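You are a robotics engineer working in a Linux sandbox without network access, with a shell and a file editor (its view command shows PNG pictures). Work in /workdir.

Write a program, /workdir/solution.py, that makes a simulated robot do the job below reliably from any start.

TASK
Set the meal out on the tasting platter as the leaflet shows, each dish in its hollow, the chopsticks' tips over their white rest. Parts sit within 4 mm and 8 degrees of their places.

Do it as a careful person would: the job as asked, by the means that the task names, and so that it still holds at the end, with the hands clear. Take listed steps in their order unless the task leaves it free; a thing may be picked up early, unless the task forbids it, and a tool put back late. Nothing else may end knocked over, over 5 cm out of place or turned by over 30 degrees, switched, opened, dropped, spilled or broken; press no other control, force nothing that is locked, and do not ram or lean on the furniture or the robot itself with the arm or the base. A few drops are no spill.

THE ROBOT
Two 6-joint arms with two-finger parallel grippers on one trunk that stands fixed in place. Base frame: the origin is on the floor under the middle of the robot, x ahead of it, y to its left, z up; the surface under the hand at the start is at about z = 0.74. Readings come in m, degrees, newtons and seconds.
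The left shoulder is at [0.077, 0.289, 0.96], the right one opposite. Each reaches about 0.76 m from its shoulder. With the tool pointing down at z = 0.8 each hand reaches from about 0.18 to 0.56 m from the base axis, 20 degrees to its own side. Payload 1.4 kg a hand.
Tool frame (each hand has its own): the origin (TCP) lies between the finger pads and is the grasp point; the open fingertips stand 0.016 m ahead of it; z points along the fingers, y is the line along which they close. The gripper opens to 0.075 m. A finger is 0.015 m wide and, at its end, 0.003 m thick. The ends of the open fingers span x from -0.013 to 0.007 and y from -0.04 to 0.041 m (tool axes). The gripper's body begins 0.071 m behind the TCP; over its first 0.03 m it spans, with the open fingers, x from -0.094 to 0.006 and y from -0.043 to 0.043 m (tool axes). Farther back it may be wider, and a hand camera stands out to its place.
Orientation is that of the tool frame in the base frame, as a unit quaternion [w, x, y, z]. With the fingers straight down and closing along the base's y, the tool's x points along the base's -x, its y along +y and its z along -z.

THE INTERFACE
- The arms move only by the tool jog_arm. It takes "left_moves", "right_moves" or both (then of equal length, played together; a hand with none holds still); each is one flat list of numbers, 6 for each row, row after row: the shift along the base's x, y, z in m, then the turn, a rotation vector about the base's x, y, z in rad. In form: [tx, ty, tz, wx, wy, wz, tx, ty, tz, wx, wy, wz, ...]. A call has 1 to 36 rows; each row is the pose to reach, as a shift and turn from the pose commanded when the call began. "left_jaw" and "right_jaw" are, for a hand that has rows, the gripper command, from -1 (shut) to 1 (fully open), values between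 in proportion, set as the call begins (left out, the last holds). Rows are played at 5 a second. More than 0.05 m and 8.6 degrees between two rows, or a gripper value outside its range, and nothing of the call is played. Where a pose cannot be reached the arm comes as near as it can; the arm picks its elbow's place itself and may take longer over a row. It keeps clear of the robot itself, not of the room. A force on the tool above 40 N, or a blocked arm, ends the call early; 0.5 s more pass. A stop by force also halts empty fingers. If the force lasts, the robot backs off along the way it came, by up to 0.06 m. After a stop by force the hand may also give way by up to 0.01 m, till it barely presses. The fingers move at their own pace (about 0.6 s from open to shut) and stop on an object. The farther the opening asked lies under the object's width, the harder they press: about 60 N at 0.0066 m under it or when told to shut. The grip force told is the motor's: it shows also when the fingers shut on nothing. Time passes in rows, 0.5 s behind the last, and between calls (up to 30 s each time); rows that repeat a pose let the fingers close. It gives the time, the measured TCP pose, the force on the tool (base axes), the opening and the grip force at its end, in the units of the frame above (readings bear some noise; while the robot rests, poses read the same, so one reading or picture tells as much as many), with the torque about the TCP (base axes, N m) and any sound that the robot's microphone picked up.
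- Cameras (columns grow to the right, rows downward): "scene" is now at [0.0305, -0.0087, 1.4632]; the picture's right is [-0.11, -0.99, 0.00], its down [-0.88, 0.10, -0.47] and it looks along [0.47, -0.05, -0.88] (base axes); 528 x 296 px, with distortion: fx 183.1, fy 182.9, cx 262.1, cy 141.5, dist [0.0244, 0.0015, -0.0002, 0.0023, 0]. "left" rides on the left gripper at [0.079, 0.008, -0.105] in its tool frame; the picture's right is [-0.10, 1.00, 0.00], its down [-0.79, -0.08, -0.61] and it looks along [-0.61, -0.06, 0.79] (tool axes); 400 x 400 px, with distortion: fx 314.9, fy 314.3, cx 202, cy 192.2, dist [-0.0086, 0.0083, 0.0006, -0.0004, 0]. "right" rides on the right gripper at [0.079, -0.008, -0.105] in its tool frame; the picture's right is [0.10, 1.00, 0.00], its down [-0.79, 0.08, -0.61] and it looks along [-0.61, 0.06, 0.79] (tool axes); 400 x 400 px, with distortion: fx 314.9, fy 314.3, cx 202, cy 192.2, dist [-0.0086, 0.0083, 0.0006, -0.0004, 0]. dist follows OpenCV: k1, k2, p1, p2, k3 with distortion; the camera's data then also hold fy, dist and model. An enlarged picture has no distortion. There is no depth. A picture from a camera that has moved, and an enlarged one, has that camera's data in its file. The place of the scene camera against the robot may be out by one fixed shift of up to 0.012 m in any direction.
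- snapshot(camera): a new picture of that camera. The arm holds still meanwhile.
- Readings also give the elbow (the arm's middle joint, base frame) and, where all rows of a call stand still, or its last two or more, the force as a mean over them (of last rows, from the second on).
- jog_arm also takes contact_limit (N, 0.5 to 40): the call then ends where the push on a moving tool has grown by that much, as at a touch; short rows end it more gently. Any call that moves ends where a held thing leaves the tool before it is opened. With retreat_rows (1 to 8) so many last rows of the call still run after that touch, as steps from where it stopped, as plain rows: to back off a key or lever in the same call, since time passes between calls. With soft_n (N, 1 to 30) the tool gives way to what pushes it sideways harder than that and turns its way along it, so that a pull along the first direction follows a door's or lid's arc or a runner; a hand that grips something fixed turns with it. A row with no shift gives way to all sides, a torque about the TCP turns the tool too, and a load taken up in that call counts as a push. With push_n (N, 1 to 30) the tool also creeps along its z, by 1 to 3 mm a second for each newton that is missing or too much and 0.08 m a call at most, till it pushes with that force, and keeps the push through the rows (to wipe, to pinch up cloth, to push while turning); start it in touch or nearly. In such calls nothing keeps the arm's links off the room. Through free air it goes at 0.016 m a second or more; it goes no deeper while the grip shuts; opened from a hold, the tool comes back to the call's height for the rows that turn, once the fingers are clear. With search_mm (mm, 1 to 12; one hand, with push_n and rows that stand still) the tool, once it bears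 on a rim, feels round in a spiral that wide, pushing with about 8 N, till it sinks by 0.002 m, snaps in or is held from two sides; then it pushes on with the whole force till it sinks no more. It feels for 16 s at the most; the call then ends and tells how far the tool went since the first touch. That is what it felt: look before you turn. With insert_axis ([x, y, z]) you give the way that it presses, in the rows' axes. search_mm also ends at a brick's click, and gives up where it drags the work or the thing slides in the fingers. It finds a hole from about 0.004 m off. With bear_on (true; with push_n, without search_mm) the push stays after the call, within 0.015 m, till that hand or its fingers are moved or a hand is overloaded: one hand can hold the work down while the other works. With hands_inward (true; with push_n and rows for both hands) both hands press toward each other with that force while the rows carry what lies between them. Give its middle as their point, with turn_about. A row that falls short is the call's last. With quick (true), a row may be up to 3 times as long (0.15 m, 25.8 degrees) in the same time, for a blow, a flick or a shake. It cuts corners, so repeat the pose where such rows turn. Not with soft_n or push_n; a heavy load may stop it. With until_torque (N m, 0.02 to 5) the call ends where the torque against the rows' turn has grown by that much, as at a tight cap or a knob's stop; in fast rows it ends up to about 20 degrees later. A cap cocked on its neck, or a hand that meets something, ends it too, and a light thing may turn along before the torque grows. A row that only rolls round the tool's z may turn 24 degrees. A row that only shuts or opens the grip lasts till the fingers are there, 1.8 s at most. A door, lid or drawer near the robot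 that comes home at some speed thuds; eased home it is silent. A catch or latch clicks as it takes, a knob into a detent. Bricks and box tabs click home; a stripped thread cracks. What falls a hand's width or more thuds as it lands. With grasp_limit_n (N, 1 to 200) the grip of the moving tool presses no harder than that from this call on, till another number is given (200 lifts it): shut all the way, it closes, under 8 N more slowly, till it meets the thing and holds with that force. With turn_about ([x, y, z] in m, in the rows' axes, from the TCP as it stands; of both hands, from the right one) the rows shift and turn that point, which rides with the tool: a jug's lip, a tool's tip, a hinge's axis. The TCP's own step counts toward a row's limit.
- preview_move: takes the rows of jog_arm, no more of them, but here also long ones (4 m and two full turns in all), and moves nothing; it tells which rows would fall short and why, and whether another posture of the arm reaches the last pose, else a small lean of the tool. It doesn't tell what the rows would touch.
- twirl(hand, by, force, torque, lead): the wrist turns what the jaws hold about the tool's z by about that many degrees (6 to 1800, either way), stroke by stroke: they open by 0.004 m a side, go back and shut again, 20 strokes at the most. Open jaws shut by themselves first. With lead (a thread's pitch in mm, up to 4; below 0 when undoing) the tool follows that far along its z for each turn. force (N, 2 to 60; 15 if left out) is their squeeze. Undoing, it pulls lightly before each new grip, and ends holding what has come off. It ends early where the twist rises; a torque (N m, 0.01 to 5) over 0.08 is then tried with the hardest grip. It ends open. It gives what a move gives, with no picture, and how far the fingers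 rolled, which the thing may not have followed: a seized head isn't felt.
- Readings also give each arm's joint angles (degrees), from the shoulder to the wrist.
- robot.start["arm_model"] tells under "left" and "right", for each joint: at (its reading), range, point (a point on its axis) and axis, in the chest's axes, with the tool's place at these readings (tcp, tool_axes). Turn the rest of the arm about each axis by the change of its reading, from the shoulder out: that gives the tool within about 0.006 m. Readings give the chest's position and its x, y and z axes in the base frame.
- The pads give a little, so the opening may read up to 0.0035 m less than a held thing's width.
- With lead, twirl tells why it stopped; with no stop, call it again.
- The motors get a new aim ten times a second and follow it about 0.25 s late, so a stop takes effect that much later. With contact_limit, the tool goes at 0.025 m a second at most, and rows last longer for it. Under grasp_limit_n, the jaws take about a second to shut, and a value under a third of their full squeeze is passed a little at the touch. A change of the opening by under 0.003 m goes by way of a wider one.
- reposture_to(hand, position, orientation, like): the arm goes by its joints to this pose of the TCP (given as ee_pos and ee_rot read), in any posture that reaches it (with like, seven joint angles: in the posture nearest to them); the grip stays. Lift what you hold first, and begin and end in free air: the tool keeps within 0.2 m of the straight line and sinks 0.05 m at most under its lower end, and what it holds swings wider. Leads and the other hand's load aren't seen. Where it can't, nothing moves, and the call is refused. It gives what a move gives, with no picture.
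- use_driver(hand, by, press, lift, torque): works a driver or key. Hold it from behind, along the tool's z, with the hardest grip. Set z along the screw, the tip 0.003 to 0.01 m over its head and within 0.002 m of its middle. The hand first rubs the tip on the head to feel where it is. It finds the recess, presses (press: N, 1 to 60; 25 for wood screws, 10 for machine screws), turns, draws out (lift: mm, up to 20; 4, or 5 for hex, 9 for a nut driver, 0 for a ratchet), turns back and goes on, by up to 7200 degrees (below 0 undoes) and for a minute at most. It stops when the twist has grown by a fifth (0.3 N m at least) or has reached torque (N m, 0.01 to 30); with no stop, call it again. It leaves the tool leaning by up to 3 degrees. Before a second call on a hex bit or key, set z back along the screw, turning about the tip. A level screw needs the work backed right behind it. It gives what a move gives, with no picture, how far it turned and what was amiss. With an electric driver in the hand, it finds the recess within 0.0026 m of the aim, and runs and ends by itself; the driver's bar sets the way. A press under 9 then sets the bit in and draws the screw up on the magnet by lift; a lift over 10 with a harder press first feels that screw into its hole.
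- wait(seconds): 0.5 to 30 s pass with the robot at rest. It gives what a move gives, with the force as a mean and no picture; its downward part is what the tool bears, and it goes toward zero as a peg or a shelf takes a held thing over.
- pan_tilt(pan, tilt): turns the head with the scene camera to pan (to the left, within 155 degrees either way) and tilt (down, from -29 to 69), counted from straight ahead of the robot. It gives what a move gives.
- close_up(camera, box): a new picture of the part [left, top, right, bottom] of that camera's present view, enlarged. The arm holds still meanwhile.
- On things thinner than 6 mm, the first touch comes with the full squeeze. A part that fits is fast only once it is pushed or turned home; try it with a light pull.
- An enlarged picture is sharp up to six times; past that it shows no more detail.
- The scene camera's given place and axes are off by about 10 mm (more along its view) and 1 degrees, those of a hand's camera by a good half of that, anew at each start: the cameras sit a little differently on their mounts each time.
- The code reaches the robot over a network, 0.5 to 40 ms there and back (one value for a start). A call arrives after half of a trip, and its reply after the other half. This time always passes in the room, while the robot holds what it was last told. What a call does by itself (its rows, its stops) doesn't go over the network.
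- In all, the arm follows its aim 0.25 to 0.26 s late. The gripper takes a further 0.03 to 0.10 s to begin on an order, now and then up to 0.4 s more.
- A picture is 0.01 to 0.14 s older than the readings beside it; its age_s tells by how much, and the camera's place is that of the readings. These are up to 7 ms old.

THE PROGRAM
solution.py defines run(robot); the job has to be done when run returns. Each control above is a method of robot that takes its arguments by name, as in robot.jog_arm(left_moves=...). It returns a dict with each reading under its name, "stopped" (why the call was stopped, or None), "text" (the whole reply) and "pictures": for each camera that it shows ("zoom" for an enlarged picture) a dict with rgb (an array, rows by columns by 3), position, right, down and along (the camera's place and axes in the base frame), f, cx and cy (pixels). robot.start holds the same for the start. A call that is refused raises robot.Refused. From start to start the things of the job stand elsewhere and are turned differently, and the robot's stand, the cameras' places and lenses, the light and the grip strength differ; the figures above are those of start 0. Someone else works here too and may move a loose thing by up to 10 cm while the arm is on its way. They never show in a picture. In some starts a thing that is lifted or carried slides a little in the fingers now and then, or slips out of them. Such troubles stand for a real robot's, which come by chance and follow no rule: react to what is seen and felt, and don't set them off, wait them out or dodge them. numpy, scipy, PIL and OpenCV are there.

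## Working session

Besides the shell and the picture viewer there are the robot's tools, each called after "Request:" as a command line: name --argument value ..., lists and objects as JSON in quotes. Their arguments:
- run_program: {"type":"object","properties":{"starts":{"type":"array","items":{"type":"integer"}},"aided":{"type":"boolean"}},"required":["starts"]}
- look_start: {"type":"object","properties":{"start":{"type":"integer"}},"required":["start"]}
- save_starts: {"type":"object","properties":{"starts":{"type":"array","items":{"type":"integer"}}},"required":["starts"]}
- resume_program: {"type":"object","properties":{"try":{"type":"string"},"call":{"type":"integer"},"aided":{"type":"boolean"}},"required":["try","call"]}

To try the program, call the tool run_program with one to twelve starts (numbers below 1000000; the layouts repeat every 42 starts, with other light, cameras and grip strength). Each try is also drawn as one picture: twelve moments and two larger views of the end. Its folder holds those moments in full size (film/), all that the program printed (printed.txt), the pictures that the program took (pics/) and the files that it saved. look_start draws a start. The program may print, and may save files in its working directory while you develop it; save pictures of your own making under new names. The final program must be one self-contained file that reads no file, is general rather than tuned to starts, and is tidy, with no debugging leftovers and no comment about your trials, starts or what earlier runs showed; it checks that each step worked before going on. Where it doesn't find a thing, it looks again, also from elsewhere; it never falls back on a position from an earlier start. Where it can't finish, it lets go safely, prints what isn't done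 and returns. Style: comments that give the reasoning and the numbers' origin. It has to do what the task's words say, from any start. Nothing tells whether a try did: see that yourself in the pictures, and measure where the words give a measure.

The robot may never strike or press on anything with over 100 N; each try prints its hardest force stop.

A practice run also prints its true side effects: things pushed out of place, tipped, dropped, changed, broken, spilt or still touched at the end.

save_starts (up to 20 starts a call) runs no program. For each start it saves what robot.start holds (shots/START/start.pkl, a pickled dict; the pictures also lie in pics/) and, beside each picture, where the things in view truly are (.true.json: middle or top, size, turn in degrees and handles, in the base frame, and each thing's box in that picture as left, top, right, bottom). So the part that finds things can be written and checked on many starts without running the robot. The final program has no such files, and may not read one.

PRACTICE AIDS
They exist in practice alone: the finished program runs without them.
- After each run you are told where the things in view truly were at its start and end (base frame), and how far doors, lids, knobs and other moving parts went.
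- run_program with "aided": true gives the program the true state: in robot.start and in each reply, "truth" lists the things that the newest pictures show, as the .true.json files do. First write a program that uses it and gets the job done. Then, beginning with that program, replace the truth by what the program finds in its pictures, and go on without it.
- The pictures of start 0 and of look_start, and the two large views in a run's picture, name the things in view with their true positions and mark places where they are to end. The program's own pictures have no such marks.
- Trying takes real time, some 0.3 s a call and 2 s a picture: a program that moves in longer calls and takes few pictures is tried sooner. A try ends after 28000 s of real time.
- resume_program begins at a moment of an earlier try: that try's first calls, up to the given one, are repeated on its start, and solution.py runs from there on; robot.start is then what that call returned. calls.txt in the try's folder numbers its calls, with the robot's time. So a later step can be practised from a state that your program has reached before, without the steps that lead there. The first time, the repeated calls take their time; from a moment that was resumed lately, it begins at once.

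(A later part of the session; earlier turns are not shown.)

Request:
run_program --starts '[145,147,148,150,152,153,154,155,156]'

```text
start 145: the program ran to its end; ended at 714 s after 508 calls; force stops 0; side effects: none; picture: runs/043_start145/film.png
truly, at the start (base frame, m): tasting platter middle [0.44, 0.101, 0.76], turned -92.0 degrees; nori sushi piece middle [0.31, 0.563, 0.752], turned 176.0 degrees; sesame sushi piece middle [0.317, 0.352, 0.756], turned 51.0 degrees; sesame sushi piece middle [0.215, 0.316, 0.752], turned 35.0 degrees; nori sushi piece middle [0.425, 0.446, 0.756], turned 68.0 degrees; cucumber sushi piece middle [0.351, 0.446, 0.756], turned -59.0 degrees; lasagne square middle [0.254, -0.277, 0.762], turned -89.0 degrees; peanut sauce pot middle [0.386, -0.245, 0.76], turned -43.0 degrees; mint summer roll middle [0.54, -0.286, 0.758], turned -94.0 degrees; small cookie sandwich middle [0.295, -0.171, 0.761], turned 73.0 degrees; chopstick rest middle [0.233, -0.031, 0.751], turned 177.0 degrees; red chopstick middle [0.244, 0.12, 0.761], turned -95.0 degrees; red chopstick middle [0.268, 0.118, 0.761], turned -95.0 degrees; chopstick holder middle [0.255, 0.104, 0.751], turned -95.0 degrees; takeaway tray middle [0.311, -0.232, 0.745], turned -92.0 degrees; sushi tray middle [0.4, 0.41, 0.745], turned -90.0 degrees
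truly, at the end (base frame, m): tasting platter middle [0.44, 0.101, 0.76], turned -92.0 degrees; nori sushi piece middle [0.42, 0.236, 0.771], turned 113.0 degrees; cucumber sushi piece middle [0.413, -0.034, 0.771], turned 155.0 degrees; sesame sushi piece middle [0.419, 0.128, 0.771], turned -11.0 degrees; sesame sushi piece middle [0.417, 0.074, 0.771], turned 18.0 degrees; nori sushi piece middle [0.417, 0.021, 0.771], turned -9.0 degrees; cucumber sushi piece middle [0.422, 0.182, 0.771], turned -122.0 degrees; lasagne square middle [0.511, 0.223, 0.777], turned -3.0 degrees; peanut sauce pot middle [0.506, 0.147, 0.774], turned 0.0 degrees; mint summer roll middle [0.505, 0.062, 0.777], turned -92.0 degrees; small cookie sandwich middle [0.502, -0.035, 0.776], turned -64.0 degrees; chopstick rest middle [0.354, 0.143, 0.77], turned 87.0 degrees; red chopstick middle [0.366, 0.103, 0.78], turned -92.0 degrees; red chopstick middle [0.341, 0.105, 0.78], turned -91.0 degrees; sushi tray middle [0.4, 0.41, 0.745], turned -90.0 degrees; takeaway tray middle [0.311, -0.232, 0.745], turned -92.0 degrees
Looking again: the sesame sushi is not where it was
Looking again: the sesame sushi is not where it was
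The meal is set out.

start 147: the program ran to its end; ended at 751 s after 533 calls; force stops 0; side effects: none; picture: runs/043_start147/film.png
truly, at the start (base frame, m): tasting platter middle [0.434, 0.115, 0.76], turned -96.0 degrees; nori sushi piece middle [0.492, 0.372, 0.756], turned -125.0 degrees; cucumber sushi piece middle [0.235, 0.389, 0.752], turned -29.0 degrees; sesame sushi piece middle [0.34, 0.459, 0.756], turned 96.0 degrees; sesame sushi piece middle [0.369, 0.533, 0.752], turned 10.0 degrees; nori sushi piece middle [0.392, 0.371, 0.756], turned 161.0 degrees; cucumber sushi piece middle [0.579, 0.354, 0.752], turned 24.0 degrees; lasagne square middle [0.214, -0.215, 0.758], turned -78.0 degrees; mint summer roll middle [0.374, -0.18, 0.762], turned 85.0 degrees; chopstick rest middle [0.241, -0.092, 0.751], turned 166.0 degrees; red chopstick middle [0.21, 0.12, 0.761], turned -101.0 degrees; red chopstick middle [0.233, 0.116, 0.761], turned -101.0 degrees; chopstick holder middle [0.219, 0.103, 0.751], turned -101.0 degrees; sushi tray middle [0.4, 0.41, 0.745], turned -90.0 degrees; takeaway tray middle [0.4, -0.225, 0.745], turned -90.0 degrees
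truly, at the end (base frame, m): tasting platter middle [0.434, 0.115, 0.76], turned -96.0 degrees; nori sushi piece middle [0.403, 0.037, 0.771], turned -162.0 degrees; cucumber sushi piece middle [0.421, 0.199, 0.771], turned -20.0 degrees; sesame sushi piece middle [0.408, 0.091, 0.771], turned 13.0 degrees; sesame sushi piece middle [0.414, 0.146, 0.771], turned -70.0 degrees; nori sushi piece middle [0.425, 0.251, 0.771], turned 109.0 degrees; cucumber sushi piece middle [0.396, -0.016, 0.771], turned -133.0 degrees; lasagne square middle [0.513, 0.232, 0.777], turned -97.0 degrees; peanut sauce pot middle [0.503, 0.155, 0.774], turned -92.0 degrees; mint summer roll middle [0.496, 0.072, 0.777], turned 84.0 degrees; small cookie sandwich middle [0.485, -0.024, 0.776], turned -138.0 degrees; chopstick rest middle [0.353, 0.164, 0.77], turned 84.0 degrees; red chopstick middle [0.361, 0.123, 0.78], turned -96.0 degrees; red chopstick middle [0.336, 0.125, 0.78], turned -96.0 degrees; sushi tray middle [0.4, 0.41, 0.745], turned -90.0 degrees; chopstick holder middle [0.217, 0.104, 0.751], turned -100.0 degrees
Looking again: the lasagne is not where it was
Looking again: the lasagne is not where it was
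The meal is set out.

start 148: the program ran to its end; ended at 720 s after 495 calls; force stops 0; side effects: none; picture: runs/043_start148/film.png
truly, at the start (base frame, m): tasting platter middle [0.48, 0.0, 0.76], turned -95.0 degrees; cucumber sushi piece middle [0.529, 0.28, 0.756], turned -13.0 degrees; sesame sushi piece middle [0.271, 0.309, 0.752], turned -53.0 degrees; sesame sushi piece middle [0.393, 0.344, 0.756], turned 103.0 degrees; nori sushi piece middle [0.465, 0.278, 0.756], turned -9.0 degrees; cucumber sushi piece middle [0.619, 0.315, 0.752], turned 179.0 degrees; lasagne square middle [0.306, -0.296, 0.762], turned -119.0 degrees; peanut sauce pot middle [0.579, -0.36, 0.756], turned 23.0 degrees; mint summer roll middle [0.423, -0.288, 0.762], turned -7.0 degrees; small cookie sandwich middle [0.389, -0.385, 0.761], turned -126.0 degrees; chopstick rest middle [0.302, -0.078, 0.751], turned 167.0 degrees; red chopstick middle [0.25, 0.089, 0.761], turned -94.0 degrees; red chopstick middle [0.274, 0.088, 0.761], turned -94.0 degrees; sushi tray middle [0.45, 0.31, 0.745], turned -90.0 degrees; chopstick holder middle [0.261, 0.073, 0.751], turned -94.0 degrees; takeaway tray middle [0.371, -0.327, 0.745], turned -97.0 degrees
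truly, at the end (base frame, m): tasting platter middle [0.48, 0.0, 0.76], turned -95.0 degrees; nori sushi piece middle [0.452, -0.079, 0.771], turned -91.0 degrees; cucumber sushi piece middle [0.466, 0.083, 0.771], turned -93.0 degrees; sesame sushi piece middle [0.457, -0.025, 0.771], turned -11.0 degrees; sesame sushi piece middle [0.459, 0.03, 0.771], turned -8.0 degrees; nori sushi piece middle [0.47, 0.137, 0.771], turned -29.0 degrees; cucumber sushi piece middle [0.448, -0.133, 0.771], turned 114.0 degrees; lasagne square middle [0.556, 0.118, 0.777], turned 83.0 degrees; peanut sauce pot middle [0.549, 0.042, 0.774], turned 66.0 degrees; mint summer roll middle [0.543, -0.042, 0.777], turned 85.0 degrees; small cookie sandwich middle [0.533, -0.138, 0.776], turned -102.0 degrees; chopstick rest middle [0.397, 0.049, 0.77], turned -95.0 degrees; red chopstick middle [0.406, 0.007, 0.78], turned -96.0 degrees; red chopstick middle [0.382, 0.009, 0.78], turned -95.0 degrees; sushi tray middle [0.45, 0.31, 0.745], turned -90.0 degrees; takeaway tray middle [0.371, -0.327, 0.745], turned -97.0 degrees
Looking again: the right arm was stopped: stopped in row 3 (right hand): the held thing left the tool; the commanded pose is now the measured one
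Looking again: the cucumber sushi is not where it was
The meal is set out.

start 150: the program ran to its end; ended at 1308 s after 759 calls; force stops 0; side effects: none; picture: runs/043_start150/film.png
truly, at the start (base frame, m): tasting platter middle [0.432, 0.018, 0.76], turned -94.0 degrees; nori sushi piece middle [0.275, 0.405, 0.752], turned 91.0 degrees; cucumber sushi piece middle [0.233, 0.267, 0.752], turned 39.0 degrees; sesame sushi piece middle [0.346, 0.363, 0.756], turned 29.0 degrees; sesame sushi piece middle [0.618, 0.291, 0.752], turned -123.0 degrees; nori sushi piece middle [0.58, 0.364, 0.752], turned 175.0 degrees; cucumber sushi piece middle [0.394, 0.272, 0.756], turned -44.0 degrees; lasagne square middle [0.427, -0.488, 0.758], turned 85.0 degrees; peanut sauce pot middle [0.242, -0.239, 0.756], turned 153.0 degrees; mint summer roll middle [0.39, -0.299, 0.762], turned -8.0 degrees; chopstick rest middle [0.236, -0.113, 0.751], turned 13.0 degrees; red chopstick middle [0.223, 0.094, 0.761], turned -87.0 degrees; red chopstick middle [0.247, 0.095, 0.761], turned -87.0 degrees; sushi tray middle [0.4, 0.31, 0.745], turned -90.0 degrees; chopstick holder middle [0.235, 0.08, 0.751], turned -87.0 degrees; takeaway tray middle [0.4, -0.325, 0.745], turned -90.0 degrees
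truly, at the end (base frame, m): tasting platter middle [0.432, 0.018, 0.76], turned -94.0 degrees; nori sushi piece middle [0.42, 0.155, 0.771], turned 118.0 degrees; cucumber sushi piece middle [0.403, -0.115, 0.771], turned -25.0 degrees; sesame sushi piece middle [0.412, 0.046, 0.771], turned -110.0 degrees; sesame sushi piece middle [0.408, -0.008, 0.771], turned -172.0 degrees; nori sushi piece middle [0.404, -0.061, 0.771], turned 112.0 degrees; cucumber sushi piece middle [0.414, 0.101, 0.771], turned -46.0 degrees; lasagne square middle [0.505, 0.138, 0.777], turned 85.0 degrees; peanut sauce pot middle [0.5, 0.061, 0.774], turned -165.0 degrees; mint summer roll middle [0.473, -0.211, 0.761], turned -2.0 degrees; small cookie sandwich middle [0.489, -0.12, 0.776], turned 126.0 degrees; chopstick rest middle [0.348, 0.064, 0.77], turned -94.0 degrees; red chopstick middle [0.358, 0.023, 0.78], turned -94.0 degrees; red chopstick middle [0.334, 0.025, 0.78], turned -94.0 degrees; sushi tray middle [0.4, 0.31, 0.745], turned -90.0 degrees; takeaway tray middle [0.4, -0.327, 0.745], turned -90.0 degrees
Looking again: the right arm was stopped: stopped in row 6 (right hand): the held thing left the tool; the commanded pose is now the measured one
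Looking again: the right arm was stopped: stopped in row 16 (right hand): the held thing left the tool; the commanded pose is now the measured one
Looking again: the summer roll is not where it was
Looking again: the summer roll is not where it was
Looking again: a summer roll is not to be seen
Looking again: a summer roll is not to be seen
Not done: summer roll

start 152: the program ran to its end; ended at 1221 s after 663 calls; force stops 0; side effects: none; picture: runs/043_start152/film.png
truly, at the start (base frame, m): tasting platter middle [0.533, -0.053, 0.76], turned -94.0 degrees; nori sushi piece middle [0.344, 0.388, 0.752], turned 34.0 degrees; cucumber sushi piece middle [0.569, 0.288, 0.756], turned 164.0 degrees; sesame sushi piece middle [0.354, 0.184, 0.752], turned -16.0 degrees; nori sushi piece middle [0.314, 0.271, 0.752], turned -52.0 degrees; cucumber sushi piece middle [0.481, 0.206, 0.756], turned -14.0 degrees; lasagne square middle [0.517, -0.419, 0.762], turned 39.0 degrees; small cookie sandwich middle [0.435, -0.33, 0.761], turned -90.0 degrees; chopstick rest middle [0.315, -0.346, 0.751], turned 92.0 degrees; red chopstick middle [0.314, 0.043, 0.761], turned -106.0 degrees; red chopstick middle [0.338, 0.037, 0.761], turned -106.0 degrees; chopstick holder middle [0.322, 0.026, 0.751], turned -106.0 degrees; sushi tray middle [0.5, 0.26, 0.745], turned -90.0 degrees
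truly, at the end (base frame, m): tasting platter middle [0.533, -0.053, 0.76], turned -94.0 degrees; nori sushi piece middle [0.522, 0.085, 0.771], turned -106.0 degrees; cucumber sushi piece middle [0.518, 0.028, 0.771], turned 117.0 degrees; sesame sushi piece middle [0.514, -0.026, 0.771], turned -53.0 degrees; sesame sushi piece middle [0.51, -0.077, 0.771], turned -6.0 degrees; nori sushi piece middle [0.507, -0.132, 0.771], turned -87.0 degrees; cucumber sushi piece middle [0.501, -0.187, 0.771], turned 26.0 degrees; lasagne square middle [0.609, 0.067, 0.777], turned 85.0 degrees; peanut sauce pot middle [0.603, -0.01, 0.774], turned -179.0 degrees; mint summer roll middle [0.598, -0.092, 0.777], turned -94.0 degrees; small cookie sandwich middle [0.591, -0.191, 0.776], turned -94.0 degrees; chopstick rest middle [0.307, -0.368, 0.748], turned 90.0 degrees; red chopstick middle [0.314, 0.043, 0.761], turned -106.0 degrees; red chopstick middle [0.338, 0.037, 0.761], turned -106.0 degrees; sushi tray middle [0.5, 0.26, 0.745], turned -90.0 degrees
Looking again: the right arm was stopped: stopped in row 6 (right hand): the held thing left the tool; the commanded pose is now the measured one
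Looking again: the white rest is not where it was
Looking again: the white rest is not where it was
Looking again: the white rest is not where it was
Looking again: the white rest is not where it was
Looking again: the white rest is not where it was
Looking again: a white rest is not to be seen
Not done: white rest, chopstick, chopstick

start 153: the program ran to its end; ended at 811 s after 565 calls; force stops 0; side effects: none; picture: runs/043_start153/film.png
truly, at the start (base frame, m): tasting platter middle [0.483, -0.074, 0.76], turned -92.0 degrees; nori sushi piece middle [0.686, 0.272, 0.752], turned 109.0 degrees; cucumber sushi piece middle [0.41, 0.297, 0.756], turned -7.0 degrees; sesame sushi piece middle [0.281, 0.259, 0.752], turned 125.0 degrees; nori sushi piece middle [0.336, 0.377, 0.752], turned 33.0 degrees; cucumber sushi piece middle [0.451, 0.37, 0.752], turned 33.0 degrees; lasagne square middle [0.424, -0.535, 0.758], turned -101.0 degrees; peanut sauce pot middle [0.644, -0.455, 0.756], turned 56.0 degrees; mint summer roll middle [0.621, -0.345, 0.758], turned -116.0 degrees; small cookie sandwich middle [0.382, -0.383, 0.761], turned -9.0 degrees; chopstick rest middle [0.28, -0.142, 0.751], turned 56.0 degrees; red chopstick middle [0.256, 0.008, 0.761], turned -100.0 degrees; red chopstick middle [0.28, 0.004, 0.761], turned -100.0 degrees; chopstick holder middle [0.265, -0.009, 0.751], turned -100.0 degrees; sushi tray middle [0.45, 0.26, 0.745], turned -90.0 degrees; takeaway tray middle [0.45, -0.375, 0.745], turned -90.0 degrees
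truly, at the end (base frame, m): tasting platter middle [0.483, -0.074, 0.76], turned -92.0 degrees; nori sushi piece middle [0.458, -0.155, 0.771], turned 61.0 degrees; cucumber sushi piece middle [0.465, 0.008, 0.771], turned -83.0 degrees; sesame sushi piece middle [0.462, -0.046, 0.771], turned 6.0 degrees; sesame sushi piece middle [0.46, -0.099, 0.771], turned 138.0 degrees; nori sushi piece middle [0.465, 0.061, 0.771], turned -15.0 degrees; cucumber sushi piece middle [0.455, -0.209, 0.771], turned 0.0 degrees; lasagne square middle [0.554, 0.048, 0.777], turned -93.0 degrees; peanut sauce pot middle [0.551, -0.028, 0.774], turned 100.0 degrees; mint summer roll middle [0.547, -0.112, 0.777], turned -92.0 degrees; small cookie sandwich middle [0.543, -0.209, 0.776], turned 79.0 degrees; chopstick rest middle [0.399, -0.03, 0.77], turned 87.0 degrees; red chopstick middle [0.409, -0.073, 0.78], turned -92.0 degrees; red chopstick middle [0.385, -0.07, 0.78], turned -93.0 degrees; sushi tray middle [0.45, 0.26, 0.745], turned -90.0 degrees; takeaway tray middle [0.45, -0.375, 0.745], turned -90.0 degrees
The meal is set out.

start 154: the program ran to its end; ended at 942 s after 631 calls; force stops 0; side effects: none; picture: runs/043_start154/film.png
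truly, at the start (base frame, m): tasting platter middle [0.53, -0.096, 0.76], turned -84.0 degrees; nori sushi piece middle [0.33, 0.232, 0.752], turned 172.0 degrees; cucumber sushi piece middle [0.706, 0.322, 0.752], turned -65.0 degrees; sesame sushi piece middle [0.741, 0.154, 0.752], turned -141.0 degrees; sesame sushi piece middle [0.475, 0.38, 0.752], turned 12.0 degrees; nori sushi piece middle [0.469, 0.196, 0.756], turned 123.0 degrees; cucumber sushi piece middle [0.407, 0.366, 0.752], turned 52.0 degrees; lasagne square middle [0.491, -0.46, 0.762], turned -151.0 degrees; mint summer roll middle [0.671, -0.372, 0.758], turned -53.0 degrees; small cookie sandwich middle [0.427, -0.378, 0.761], turned -102.0 degrees; chopstick rest middle [0.299, -0.187, 0.751], turned 169.0 degrees; red chopstick middle [0.301, 0.017, 0.761], turned -86.0 degrees; red chopstick middle [0.325, 0.019, 0.761], turned -86.0 degrees; chopstick holder middle [0.314, 0.003, 0.751], turned -86.0 degrees; sushi tray middle [0.5, 0.21, 0.745], turned -90.0 degrees; takeaway tray middle [0.482, -0.436, 0.745], turned -102.0 degrees
truly, at the end (base frame, m): tasting platter middle [0.53, -0.096, 0.76], turned -84.0 degrees; nori sushi piece middle [0.517, -0.179, 0.771], turned -152.0 degrees; cucumber sushi piece middle [0.522, -0.233, 0.771], turned -179.0 degrees; sesame sushi piece middle [0.511, -0.125, 0.771], turned 89.0 degrees; sesame sushi piece middle [0.507, -0.072, 0.771], turned -42.0 degrees; nori sushi piece middle [0.493, 0.036, 0.771], turned -141.0 degrees; cucumber sushi piece middle [0.501, -0.018, 0.771], turned -2.0 degrees; lasagne square middle [0.584, 0.035, 0.777], turned -84.0 degrees; peanut sauce pot middle [0.592, -0.04, 0.774], turned -174.0 degrees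; mint summer roll middle [0.601, -0.124, 0.777], turned -83.0 degrees; small cookie sandwich middle [0.611, -0.221, 0.776], turned -109.0 degrees; chopstick rest middle [0.44, -0.066, 0.77], turned 96.0 degrees; red chopstick middle [0.457, -0.103, 0.78], turned -83.0 degrees; red chopstick middle [0.432, -0.106, 0.78], turned -83.0 degrees; takeaway tray middle [0.482, -0.435, 0.745], turned -102.0 degrees
Looking again: the nori sushi is not where it was
The meal is set out.

start 155: the program ran to its end; ended at 811 s after 538 calls; force stops 0; side effects: none; picture: runs/043_start155/film.png
truly, at the start (base frame, m): tasting platter middle [0.509, 0.019, 0.76], turned -86.0 degrees; nori sushi piece middle [0.519, 0.334, 0.756], turned -161.0 degrees; cucumber sushi piece middle [0.473, 0.447, 0.752], turned 95.0 degrees; sesame sushi piece middle [0.328, 0.396, 0.752], turned -114.0 degrees; sesame sushi piece middle [0.445, 0.371, 0.756], turned -63.0 degrees; nori sushi piece middle [0.758, 0.328, 0.752], turned -34.0 degrees; cucumber sushi piece middle [0.666, 0.279, 0.752], turned -53.0 degrees; lasagne square middle [0.432, -0.274, 0.762], turned 15.0 degrees; peanut sauce pot middle [0.549, -0.431, 0.756], turned 170.0 degrees; mint summer roll middle [0.537, -0.247, 0.762], turned 159.0 degrees; small cookie sandwich middle [0.329, -0.361, 0.757], turned 78.0 degrees; chopstick rest middle [0.315, -0.061, 0.751], turned 25.0 degrees; red chopstick middle [0.316, 0.115, 0.761], turned -89.0 degrees; red chopstick middle [0.34, 0.116, 0.761], turned -89.0 degrees; sushi tray middle [0.493, 0.314, 0.745], turned -89.0 degrees; chopstick holder middle [0.328, 0.1, 0.751], turned -89.0 degrees
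truly, at the end (base frame, m): tasting platter middle [0.509, 0.019, 0.76], turned -86.0 degrees; nori sushi piece middle [0.477, 0.153, 0.771], turned 172.0 degrees; cucumber sushi piece middle [0.483, 0.098, 0.771], turned 24.0 degrees; sesame sushi piece middle [0.485, 0.046, 0.771], turned 114.0 degrees; sesame sushi piece middle [0.489, -0.009, 0.771], turned 165.0 degrees; nori sushi piece middle [0.491, -0.064, 0.771], turned -30.0 degrees; cucumber sushi piece middle [0.497, -0.117, 0.771], turned -110.0 degrees; lasagne square middle [0.566, 0.148, 0.777], turned 93.0 degrees; peanut sauce pot middle [0.571, 0.071, 0.774], turned -96.0 degrees; mint summer roll middle [0.577, -0.013, 0.777], turned -86.0 degrees; small cookie sandwich middle [0.583, -0.111, 0.776], turned 112.0 degrees; chopstick rest middle [0.42, 0.053, 0.77], turned 94.0 degrees; red chopstick middle [0.411, 0.012, 0.78], turned -87.0 degrees; red chopstick middle [0.435, 0.013, 0.78], turned -87.0 degrees; sushi tray middle [0.493, 0.314, 0.745], turned -89.0 degrees; chopstick holder middle [0.328, 0.1, 0.751], turned -89.0 degrees
The meal is set out.

start 156: the program ran to its end; ended at 1249 s after 722 calls; force stops 0; side effects: none; picture: runs/043_start156/film.png
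truly, at the start (base frame, m): tasting platter middle [0.454, -0.122, 0.76], turned -86.0 degrees; nori sushi piece middle [0.487, 0.162, 0.756], turned 64.0 degrees; cucumber sushi piece middle [0.574, 0.169, 0.752], turned 123.0 degrees; sesame sushi piece middle [0.323, 0.237, 0.756], turned 89.0 degrees; sesame sushi piece middle [0.281, 0.129, 0.752], turned -66.0 degrees; nori sushi piece middle [0.606, 0.316, 0.752], turned -87.0 degrees; cucumber sushi piece middle [0.469, 0.35, 0.752], turned -85.0 degrees; lasagne square middle [0.395, -0.472, 0.762], turned -87.0 degrees; peanut sauce pot middle [0.519, -0.446, 0.76], turned 90.0 degrees; mint summer roll middle [0.439, -0.577, 0.758], turned 7.0 degrees; small cookie sandwich middle [0.438, -0.377, 0.761], turned 50.0 degrees; chopstick rest middle [0.28, -0.385, 0.751], turned -81.0 degrees; red chopstick middle [0.244, -0.023, 0.761], turned -84.0 degrees; red chopstick middle [0.267, -0.02, 0.761], turned -84.0 degrees; chopstick holder middle [0.257, -0.036, 0.751], turned -84.0 degrees; sushi tray middle [0.413, 0.205, 0.745], turned -88.0 degrees
truly, at the end (base frame, m): tasting platter middle [0.454, -0.122, 0.76], turned -86.0 degrees; nori sushi piece middle [0.423, 0.011, 0.771], turned 83.0 degrees; cucumber sushi piece middle [0.443, -0.258, 0.771], turned 8.0 degrees; sesame sushi piece middle [0.431, -0.097, 0.771], turned 63.0 degrees; sesame sushi piece middle [0.441, -0.15, 0.778], turned 1.0 degrees; nori sushi piece middle [0.44, -0.204, 0.771], turned -142.0 degrees; cucumber sushi piece middle [0.427, -0.043, 0.771], turned -125.0 degrees; lasagne square middle [0.512, 0.007, 0.777], turned 3.0 degrees; peanut sauce pot middle [0.517, -0.069, 0.774], turned -162.0 degrees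; mint summer roll middle [0.523, -0.151, 0.777], turned 94.0 degrees; small cookie sandwich middle [0.531, -0.25, 0.776], turned 84.0 degrees; chopstick rest middle [0.365, -0.088, 0.77], turned -86.0 degrees; red chopstick middle [0.38, -0.13, 0.78], turned -86.0 degrees; red chopstick middle [0.356, -0.132, 0.78], turned -85.0 degrees; sushi tray middle [0.413, 0.205, 0.745], turned -88.0 degrees; takeaway tray middle [0.45, -0.425, 0.745], turned -90.0 degrees
Looking again: the right arm was stopped: stopped in row 3 (right hand): the held thing left the tool; the commanded pose is now the measured one
Looking again: the right arm was stopped: stopped in row 10 (right hand): the held thing left the tool; the commanded pose is now the measured one
Looking again: the sesame sushi is not where it was
Looking again: the sesame sushi is not where it was
Looking again: a sesame sushi is not to be seen
Looking again: a sesame sushi is not to be seen
Not done: sesame sushi
```

```bash
cd /workdir && ls && ls src && wc -l src/* solution.py && ls runs/043_start150 runs/043_start150/pics | head -60 && cat runs/043_start150/printed.txt
```

```text
ba.py
ba2.py
build.py
dbg.py
ed.py
ev_hand.py
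ev_pano.py
fake.py
kin.py
kin0.py
lib.py
lib0.py
log.txt
mk.py
my
pics
plan_test.py
replay.py
runs
sc.py
shots
show.sh
solution.py
src
src_bak1
src_bak2
src_bak3
src_bak4
src_bak5
st.py
start0
t.py
t10.py
t11.py
t12.py
t13.py
t14.py
t2.py
t3.py
t4.py
t5.py
t6.py
t7.py
t8.py
t9.py
tile.py
tune.py
unused.py
us.py
v1.py
v2.py
v3.py
v4.py
vis0.py
x1.py
x2.py
x3.py
x4.py
x5.py
x6.py
x7.py
x8.py
xinj.py
xrec.py
10_geometry.py
20_picture.py
30_platter.py
40_calibration.py
50_arm.py
60_eyes.py
65_shapes.py
70_things.py
75_planner.py
80_sight.py
90_job.py
   171 src/10_geometry.py
   186 src/20_picture.py
    74 src/30_platter.py
   122 src/40_calibration.py
   151 src/50_arm.py
   192 src/60_eyes.py
    84 src/65_shapes.py
   139 src/70_things.py
   189 src/75_planner.py
   290 src/80_sight.py
   355 src/90_job.py
  1953 solution.py
  3906 total
runs/043_start150:
calls.txt
film
film.png
pics
printed.txt
solution.py

runs/043_start150/pics:
000_left.json
000_left.png
000_right.json
000_right.png
000_scene.json
000_scene.png
005_scene.json
005_scene.png
008_scene.json
008_scene.png
009_zoom.json
009_zoom.png
010_scene.json
010_scene.png
011_zoom.json
011_zoom.png
012_zoom.json
012_zoom.png
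013_zoom.json
013_zoom.png
014_zoom.json
014_zoom.png
015_zoom.json
015_zoom.png
016_zoom.json
016_zoom.png
019_left.json
019_left.png
021_left.json
021_left.png
024_left.json
024_left.png
026_left.json
026_left.png
029_left.json
029_left.png
031_left.json
031_left.png
034_left.json
034_left.png
037_zoom.json
037_zoom.png
038_scene.json
038_scene.png
039_zoom.json
039_zoom.png
040_zoom.json
040_zoom.png
041_zoom.json
041_zoom.png
042_zoom.json
Looking again: the right arm was stopped: stopped in row 6 (right hand): the held thing left the tool; the commanded pose is now the measured one
Looking again: the right arm was stopped: stopped in row 16 (right hand): the held thing left the tool; the commanded pose is now the measured one
Looking again: the summer roll is not where it was
Looking again: the summer roll is not where it was
Looking again: a summer roll is not to be seen
Looking again: a summer roll is not to be seen
Not done: summer roll
```

View /workdir/runs/043_start150/film.png

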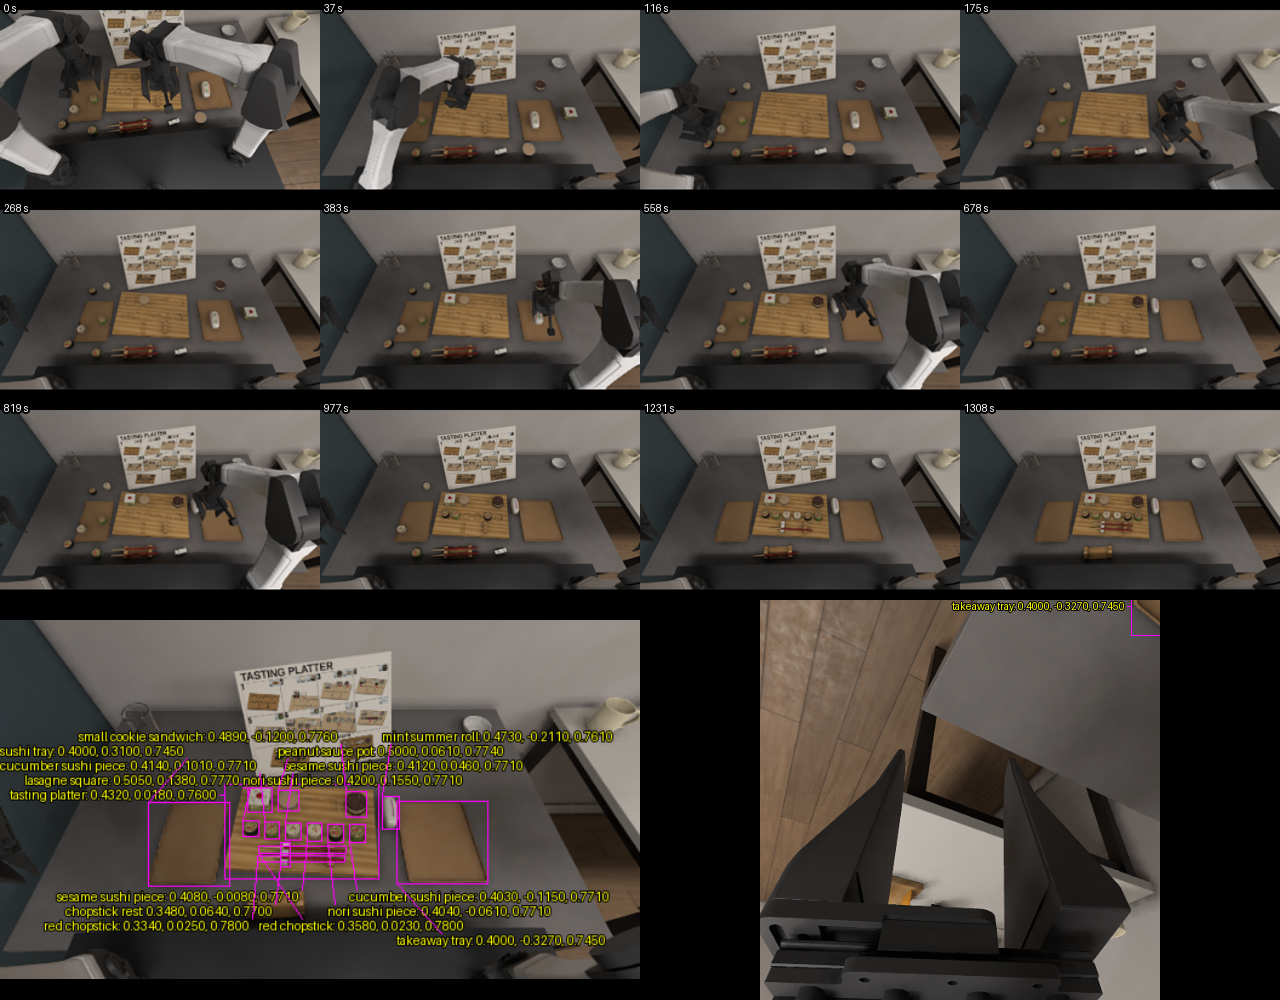

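```bash
cd /workdir && cat src/10_geometry.py src/65_shapes.py src/70_things.py
```

```text
from contextlib import suppress
from itertools import cycle, product

import cv2
import numpy as np
from scipy.spatial.transform import Rotation

MM = 1e-3
DEG = np.pi / 180
TABLE = 0.74                              # height of the table top
SIDE = {"left": 1.0, "right": -1.0}


class Trouble(Exception):
    """A step did not work out; the caller looks again and tries anew."""


# ---------------------------------------------------------------- poses
# A pose is a 4 x 4 matrix. Leading axes of an array hold many poses at once.

def shift(x=0.0, y=0.0, z=0.0):
    x, y, z = np.broadcast_arrays(x, y, z)
    T = np.tile(np.eye(4), x.shape + (1, 1))
    T[..., 0, 3], T[..., 1, 3], T[..., 2, 3] = x, y, z
    return T


def turn(axis, angle):
    i, j = {"x": (1, 2), "y": (2, 0), "z": (0, 1)}[axis]
    T = np.tile(np.eye(4), np.shape(angle) + (1, 1))
    T[..., i, i] = T[..., j, j] = np.cos(angle)
    T[..., j, i] = np.sin(angle)
    T[..., i, j] = -np.sin(angle)
    return T


def twist(v):
    """The pose with the shift v[:3] and the rotation vector v[3:]."""
    v = np.asarray(v, float)
    T = shift(v[..., 0], v[..., 1], v[..., 2])
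    T[..., :3, :3] = Rotation.from_rotvec(v[..., 3:]).as_matrix()
    return T


def untwist(T):
    return np.concatenate([T[..., :3, 3], Rotation.from_matrix(T[..., :3, :3]).as_rotvec()], -1)


def inv(T):
    return np.linalg.inv(T)


def apply(T, points):
    return points @ np.swapaxes(T[..., :3, :3], -1, -2) + T[..., None, :3, 3]


def unit(v):
    return v / (np.linalg.norm(v, axis=-1, keepdims=True) + 1e-12)


def wrap(angle, period=2 * np.pi):
    return (angle + period / 2) % period - period / 2


def yaw_of(T):
    return np.arctan2(T[..., 1, 0], T[..., 0, 0])


def tilt_of(T):
    return np.arccos(np.clip(T[..., 2, 2], -1, 1))


def upright(x, y, z, yaw=0.0):
    return shift(x, y, z) @ turn("z", yaw)


def raised(pose, height):
    return shift(z=height) @ pose


def pointing(yaw, pitch=0.0, lean=0.0):
    """Tool axes: fingers down, camera looking along yaw. Pitch tips the fingers ahead about the
    closing line, lean tips the closing line itself."""
    return turn("z", yaw) @ turn("x", lean) @ turn("y", np.pi - pitch)


def spread(*sigmas):
    return np.diag(np.square(sigmas))


# ---------------------------------------------------------------- the arms' geometry
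# Link lengths as robot.start["arm_model"] gives them. The six angles are: swing about the
# vertical, shoulder, elbow, wrist pitch, wrist yaw and roll.

UPPER_ARM, FOREARM, WRIST, HAND, TCP_OFFSET = 0.264, 0.2523, 0.074, 0.1665, 0.044
ELBOW_CRANK = 13.76 * DEG                 # the elbow's reading with the arm straight


def shoulder(side):
    return np.array([0.06, 0.3 * SIDE[side], 0.96])


def forward(side, q):
    q = np.moveaxis(q, -1, 0)
    return (shift(*shoulder(side)) @ turn("z", q[0]) @ shift(x=0.02)
            @ turn("y", q[1]) @ shift(z=UPPER_ARM)
            @ turn("y", q[2] - ELBOW_CRANK) @ shift(z=FOREARM)
            @ turn("y", q[3] + ELBOW_CRANK) @ shift(z=WRIST)
            @ turn("x", q[4]) @ turn("z", q[5]) @ shift(TCP_OFFSET, 0, HAND))


def inverse(side, T, least_bend=0.0):
    """Joint angles for a tool pose. Out of reach, the arm points that way with the elbow's least bend."""
    w = T[..., :3, 3] - HAND * T[..., :3, 2] - TCP_OFFSET * T[..., :3, 0] - shoulder(side)
    swing = np.arctan2(w[..., 1], w[..., 0])
    M = turn("z", -swing) @ T
    slope = np.arctan2(M[..., 0, 2], M[..., 2, 2]) % (2 * np.pi)
    M = turn("y", -slope) @ M
    wag = np.arctan2(-M[..., 1, 2], M[..., 2, 2])
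    roll = yaw_of(turn("x", -wag) @ M)
    out = np.hypot(w[..., 0], w[..., 1]) - 0.02 - WRIST * np.sin(slope)
    up = w[..., 2] - WRIST * np.cos(slope)
    bend = np.arccos(np.clip((out ** 2 + up ** 2 - UPPER_ARM ** 2 - FOREARM ** 2)
                             / (2 * UPPER_ARM * FOREARM), -1, np.cos(least_bend)))
    lift = np.arctan2(out, up) - np.arctan2(FOREARM * np.sin(bend), UPPER_ARM + FOREARM * np.cos(bend))
    elbow = bend + ELBOW_CRANK
    return np.stack([swing, lift, elbow, slope - lift - elbow, wag, roll], -1)


# The joints' ranges, less about a degree and a half for the command's lead. The elbow keeps 21
# degrees from straight: that costs 9 mm of reach, and from about 18 the readings show 40 N on the tool.
JOINT_LOW = np.array([-120, -60, 35, -86, -86, -116]) * DEG
JOINT_HIGH = np.array([120, 116, 165, 86, 86, 116]) * DEG


def joint_margin(q):
    return np.minimum(q - JOINT_LOW, JOINT_HIGH - q).min(-1)


def camera_mount(side):
    """The hand camera's axes (right, down, along) and place in the tool frame, as the task says."""
    s = SIDE[side]
    T = shift(0.079, 0.008 * s, -0.105)
    axes = [[-0.0975 * s, 0.9952, 0.0], [-0.7877, -0.0766 * s, -0.6113], [-0.6083, -0.0602 * s, 0.7914]]
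    T[:3, :3] = Rotation.from_matrix(np.transpose(axes)).as_matrix()
    return T


def arc(side, start, end, inward=0.0, n=30):
    """Tool poses on a way round the shoulder. Distance, bearing, height, yaw, lean and pitch all
    change evenly, so the way stays in reach and what the hand holds stays level."""
    ends = []
    for T in (start, end):
        x, y, z = T[:3, 3] - shoulder(side)
        bearing = np.arctan2(y, x)
        yaw, lean, pitch = Rotation.from_matrix((T @ turn("y", np.pi))[:3, :3]).as_euler("ZXY")
        ends.append((bearing, np.hypot(x, y), z, wrap(yaw - bearing), -pitch, lean))
    bearing, distance, z, yaw, pitch, lean = np.linspace(*ends, n).T
    distance -= inward * np.sin(np.linspace(0, np.pi, n))
    return shift(*shoulder(side)) @ turn("z", bearing) @ shift(distance, 0, z) @ pointing(yaw, pitch, lean)


def bearing_of(side, point):
    return np.arctan2(*(point[..., :2] - shoulder(side)[:2]).T[::-1])


def viewing(side, point, distance, axes):
    """The tool pose with these axes from which the hand camera looks at a point."""
    return shift(*point) @ axes @ shift(*-(camera_mount(side) @ (0, 0, distance, 1))[:3])


# ---------------------------------------------------------------- the things' outlines

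class Solid:
    """A convex body: its outline as the eye sees it, and the rings round it where its colour changes."""

    CONTRAST = np.array([0.07, 0.022, 0.022])         # a step in each channel that stands out of the grain
    FEWEST = 1                                        # points on one side of the outline

    def __init__(self, *rings, seams=(), clear=False):
        self.corners, self.seams, self.clear = np.concatenate(rings), seams, clear

    def edges(self, eye):
        toward = unit(self.corners.mean(0) - eye)
        across = unit(np.cross(toward, (0.6, 0.8, 0.01)))
        rays = self.corners - eye
        flat = rays @ np.c_[across, np.cross(toward, across)] / (rays @ toward)[:, None] * (rays @ toward).mean()
        order = cv2.convexHull(np.float32(flat), returnPoints=False)[:, 0]
        starts, runs = self.corners[order], self.corners[np.roll(order, -1)] - self.corners[order]
        lengths = np.linalg.norm(flat[np.roll(order, -1)] - flat[order], axis=1)
        counts = np.maximum(np.round(lengths / (3 * MM)).astype(int), self.FEWEST * (lengths > 1.5 * MM))
        side = np.repeat(np.arange(len(order)), counts)
        points = starts[side] + runs[side] * np.concatenate([(np.arange(n) + 0.5) / max(n, 1) for n in counts])[:, None]
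        parts = [(points, unit(runs[side]), unit(np.cross(runs[side], toward)))]
        for seam in self.seams:
            along = unit(np.roll(seam, -1, 0) - np.roll(seam, 1, 0))
            outward = np.cross(along, (0, 0, 1))
            seen = self.clear | ((unit(eye - seam) * outward).sum(1) > 0.12)
            parts.append((seam[seen], along[seen], outward[seen]))
        points, along, outward = (np.concatenate(part) for part in zip(*parts))
        keep = self.solid(points)
        return points[keep], along[keep], outward[keep], (np.arange(len(points)) >= len(side))[keep].astype(int)

    def solid(self, points):
        return np.ones(len(points), bool)

    def score(self, profiles, kind):
        return np.linalg.norm((beside(profiles, -2) - beside(profiles, 2)) / self.CONTRAST, axis=-1)


class Grooved(Solid):
    """The white rest, whose top is cut by two grooves."""

    FEWEST = 3

    def solid(self, points):
        return (points[:, 2] < 0.0205) | (np.abs(np.abs(points[:, 1]) - 0.012) > 0.0065)


class Lacquered(Solid):
    """The red part of a chopstick. Nothing else near it is so far from green."""

    FEWEST = 12

    def score(self, profiles, kind):
        return rise(profiles, 2) / 0.035


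def circle(radius, z):
    return (radius * ring(36) + (0, 0, z)) * MM


def square(half, corner, z):
    directions = ring(72)[:, :2]
    points = half * directions / np.abs(directions).max(1, keepdims=True)
    core = np.clip(points, corner - half, half - corner)
    return np.c_[core + corner * unit(points - core), np.full(72, z)] * MM


def loaf(half_x, half_y, half_z, z, power=3.3):
    """A superellipsoid: between an ellipsoid and a box."""
    section = ring(24)[:, ::-1]
    section = section / np.linalg.norm(section, power, axis=1, keepdims=True) * (0, half_y, half_z)
    return [(section * (1 - abs(x) ** power) ** (1 / power) + (x * half_x, 0, z)) * MM
            for x in 0.999 * np.sin(np.linspace(-1, 1, 17) * np.pi / 2)]


def post(x, half):
    return (box_corners(0, half, -half, half) + (x, 0, 3)) * MM


def drum(bottom, top):
    return Solid(circle(bottom, -0.7), circle(top, 23.4), seams=[circle(top, 23.4)])


# ---------------------------------------------------------------- the things
# A thing's frame lies in the middle of its underside. A chopstick's x runs from tip to butt.

class Kind:
    """Measures of a thing, and the ways to take it and to put it down."""

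    def __init__(self, name, halves, height, shape, colours, turns, tip_heights, grips=((0, 0, 0),),
                 pitches=(), leans=(0,), skews=(0,), tips=(0,)):
        self.name, self.halves, self.height, self.shape, self.colours = name, halves, height, shape, colours
        self.middle = np.array([0, 0, height / 2, 1])
        self.round = len(halves) == 1
        self.half_x, self.half_y = halves[0], halves[-1]
        rim = contour(halves, 8 * MM)[0]
        self.hull = np.r_[rim, rim + (0, 0, height)]
        # Holds: the tool's pose on the thing, with the fingertips so many mm over its underside. A grip
        # is the way that the camera looks (degrees), the place along the thing (mm), and a cost.
        forms = [np.hstack(form) for form in product(grips, PITCHES + pitches, leans, tip_heights)]
        yaw, offset, cost, pitch, lean, tip_height = (np.array(forms) * (DEG, MM, 1, DEG, DEG, MM)).T
        self.rise = height - tip_height[0] + 6 * MM       # takes the fingertips clear of its top
        level = (tip_height + 8 * MM * np.cos(pitch) + 7.5 * MM * np.abs(np.sin(pitch))
                 + self.half_y * np.abs(np.sin(lean)))
        self.holds = shift(offset, 0, level) @ pointing(yaw, pitch, lean) @ shift(*-PAD_MIDDLE)
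        self.hold_costs = (cost + (pitch / (42 * DEG)) ** 2 + (lean / (10 * DEG)) ** 2
                           + (tip_height - tip_height[0]) / (2 * MM))
        # Where reach is short, a thing is taken askew, and the pads set it straight; or it is put
        # down tipped about its middle, and settles. A chopstick has four like sides: it is taken
        # tipped about its middle, and put down on one edge, from which it falls flat into its groove.
        self.turns = turn("z", np.arange(turns) * 2 * np.pi / turns)
        slim = height < 0.01
        self.pick_ways = self.ways(tips if slim else (0,), skews, 25, self.middle)
        self.put_ways = self.ways(tips, (0,), 14 if slim else 6, (0, -self.half_y, 0) if slim else self.middle)

    def ways(self, tips, skews, scale, pivot):
        """Turns of the thing that a hold may be applied to, with their costs."""
        tip, skew = np.array([(tip, skew) for tip in tips for skew in skews], float).T
        pivot = shift(pivot[0], pivot[1] * np.sign(tip), pivot[2])
        odd = pivot @ turn("z", skew * DEG) @ turn("x", tip * DEG) @ inv(pivot)
        costs = (tip / scale) ** 2 + 2 * (skew / 15) ** 2
        return (self.turns[:, None] @ odd).reshape(-1, 4, 4), np.tile(costs, len(self.turns))

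    def width(self, hold):
        """The thing's extent between the pads."""
        return np.ptp(self.hull @ hold[..., :3, 1, None], axis=-2)[..., 0]


def either_way(*values):
    return (0, *values, *-np.array(values))


PAD_MIDDLE = np.array([-2, 0, 8]) * MM    # in the tool frame
PITCHES = (0, 10, 20, 28, 35, 40, 44, 48, 51)
FAR = (54, 56, 58)                        # each degree of pitch adds 2 mm of reach, till the camera meets the table
# The measures, outlines (in mm) and colours were taken from close-ups. A colour is given in the
# pictures' three channels, with the brightness counted from the table's.
SUSHI = {name: Kind(name + " sushi", (0.019,), 0.025, shape, {"top": top, "side": side}, 24, (11, 15), pitches=FAR)
         for name, shape, top, side in [("nori", drum(18.2, 18.1), (0.27, 0.14, 0.02), (-1.05, 0.09, 0.075)),
                                        ("cucumber", drum(18.2, 18.0), (0.27, 0.14, 0.035), (-0.2, 0.13, 0.285)),
                                        ("sesame", drum(18.7, 17.8), (0.62, 0.057, 0.03), (0.23, 0.07, 0.027))]}
LASAGNE = Kind("lasagne", (0.027, 0.027), 0.036,
               Solid(square(27, 6, -1), square(27, 6, 33.8), seams=[square(27, 6, 30)]),
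               {"top": (0.75, 0.02, 0.0), "middle": (-0.12, 0.46, -0.48)}, 4, (14, 20),
               grips=((0, 0, 0), (0, -11, 1.5)), pitches=FAR, skews=either_way(12, 19))
POT = Kind("sauce pot", (0.0275,), 0.033,
           Solid(circle(20, -1), circle(27.3, 31.3), seams=[circle(24, 22.8)], clear=True),
           {"top": (0.48, 0.11, 0.014), "side": (0.15, 0.085, 0.01)}, 24, (14, 19), pitches=FAR)
COOKIE = Kind("cookie", (0.0285,), 0.034,
              Solid(circle(27.9, 0.8), circle(27.3, 30.8), seams=[circle(27.3, 24.8)]),
              {"top": (-0.3, 0.13, -0.075)}, 24, (14, 19), pitches=FAR)
ROLL = Kind("summer roll", (0.046, 0.021), 0.036, Solid(*loaf(46.2, 21, 17.6, 16.6)),
            {"top": (0.745, 0.02, 0.014)}, 2, (10, 15), grips=((0, 0, 0), (0, 16, 0.2), (0, -16, 0.2)),
            pitches=(-15, -30, 54), leans=either_way(6, 11), skews=either_way(15, 28, 38), tips=either_way(4, 8))
REST = Kind("white rest", (0.008, 0.026), 0.022, Grooved(box_corners(0.008, 0.026, 0, 0.0211)),
            {"top": (0.78, -0.005, 0.01)}, 2, (9, 14), grips=((90, 0, 0), (0, 0, 0)),
            pitches=(-15, -30), tips=either_way(4))
# Its place along its length shows best where an end of the red lies within 60 mm on the camera's side.
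STICK = Kind("chopstick", (0.105, 0.003), 0.006, Lacquered(post(-43.7, 2.5), post(105.3, 2.9)),
             {"top": (-0.2, 0.33, -0.3)}, 1, (-4, 1.8),
             grips=((0, 10, 0), (180, 47, 0.1), (0, -12, 0.3), (0, 35, 0.8), (180, 15, 0.8), (180, -10, 1)),
             pitches=(-15, -30, -40), tips=either_way(5, 10, 15, 20, 28, 36))
STICK_TIP = (0.37, 0.13, 0.04)            # the colour of its bare wood
STICK_SEAT = 0.037                        # a chopstick's underside over the table, on the rests
STICK_GAP = 0.024                         # between the rests' two grooves

# The leaflet's steps 2 to 8: for each the kinds and their places on the platter.
SUSHI_ORDER = ("nori", "cucumber", "sesame", "sesame", "nori", "cucumber")


def in_hollow(kind, name):
    return kind, shift(*HOLLOWS[name][:2], HOLLOW_FLOOR - MM * (kind is POT))     # the pot's is deeper


STEPS = [[in_hollow(LASAGNE, "lasagne"), in_hollow(POT, "pot")],
         [in_hollow(COOKIE, "cookie"), in_hollow(ROLL, "roll")],
         *[[in_hollow(kind, f"sushi{i}") for i, there in enumerate(SUSHI_ORDER) if there == name]
           for name, kind in SUSHI.items()],
         [in_hollow(REST, "rest")],
         [(STICK, shift(0, REST_ROW + side * STICK_GAP / 2, STICK_SEAT)) for side in (1, -1)]]
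PLACES = [part for step in STEPS for part in step]


class Thing:
    def __init__(self, kind, pose):
        self.kind, self.pose, self.touched = kind, pose, False

    @property
    def middle(self):
        return (self.pose @ self.kind.middle)[:3]

    @property
    def hull(self):
        return apply(self.pose, self.kind.hull)

    @property
    def block(self):
        kind = self.kind
        return block(self.pose, kind.half_x, kind.half_y, self.hull[:, 2].max(), kind.half_x * kind.round)


def block(pose, half_x, half_y, top, corner=0.0):
    """An obstacle: an upright box with rounded corners that reaches from the table to top."""
    return np.array([pose[0, 3], pose[1, 3], yaw_of(pose), half_x, half_y, top, corner])


def clearance(points, blocks):
    """For each set of points the least distance to the blocks: below 0 inside, 0.03 m at most."""
    least = np.full(points.shape[:-2], 0.03)
    low, high = points.reshape(-1, 3).min(0) - 0.03, points.reshape(-1, 3).max(0) + 0.03
    for x, y, yaw, half_x, half_y, top, corner in blocks:
        reach = np.hypot(half_x, half_y)
        if top < low[2] or (low[:2] > (x + reach, y + reach)).any() or (high[:2] < (x - reach, y - reach)).any():
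            continue
        d = np.abs((points[..., :2] - (x, y)) @ turn("z", yaw)[:2, :2]) - (half_x - corner, half_y - corner)
        aside = np.hypot(*np.moveaxis(np.maximum(d, 0), -1, 0)) + np.minimum(d.max(-1), 0) - corner
        above = points[..., 2] - top
        distance = np.where((aside > 0) & (above > 0), np.hypot(aside, above), np.maximum(aside, above))
        least = np.minimum(least, distance.min(-1))
    return least
```

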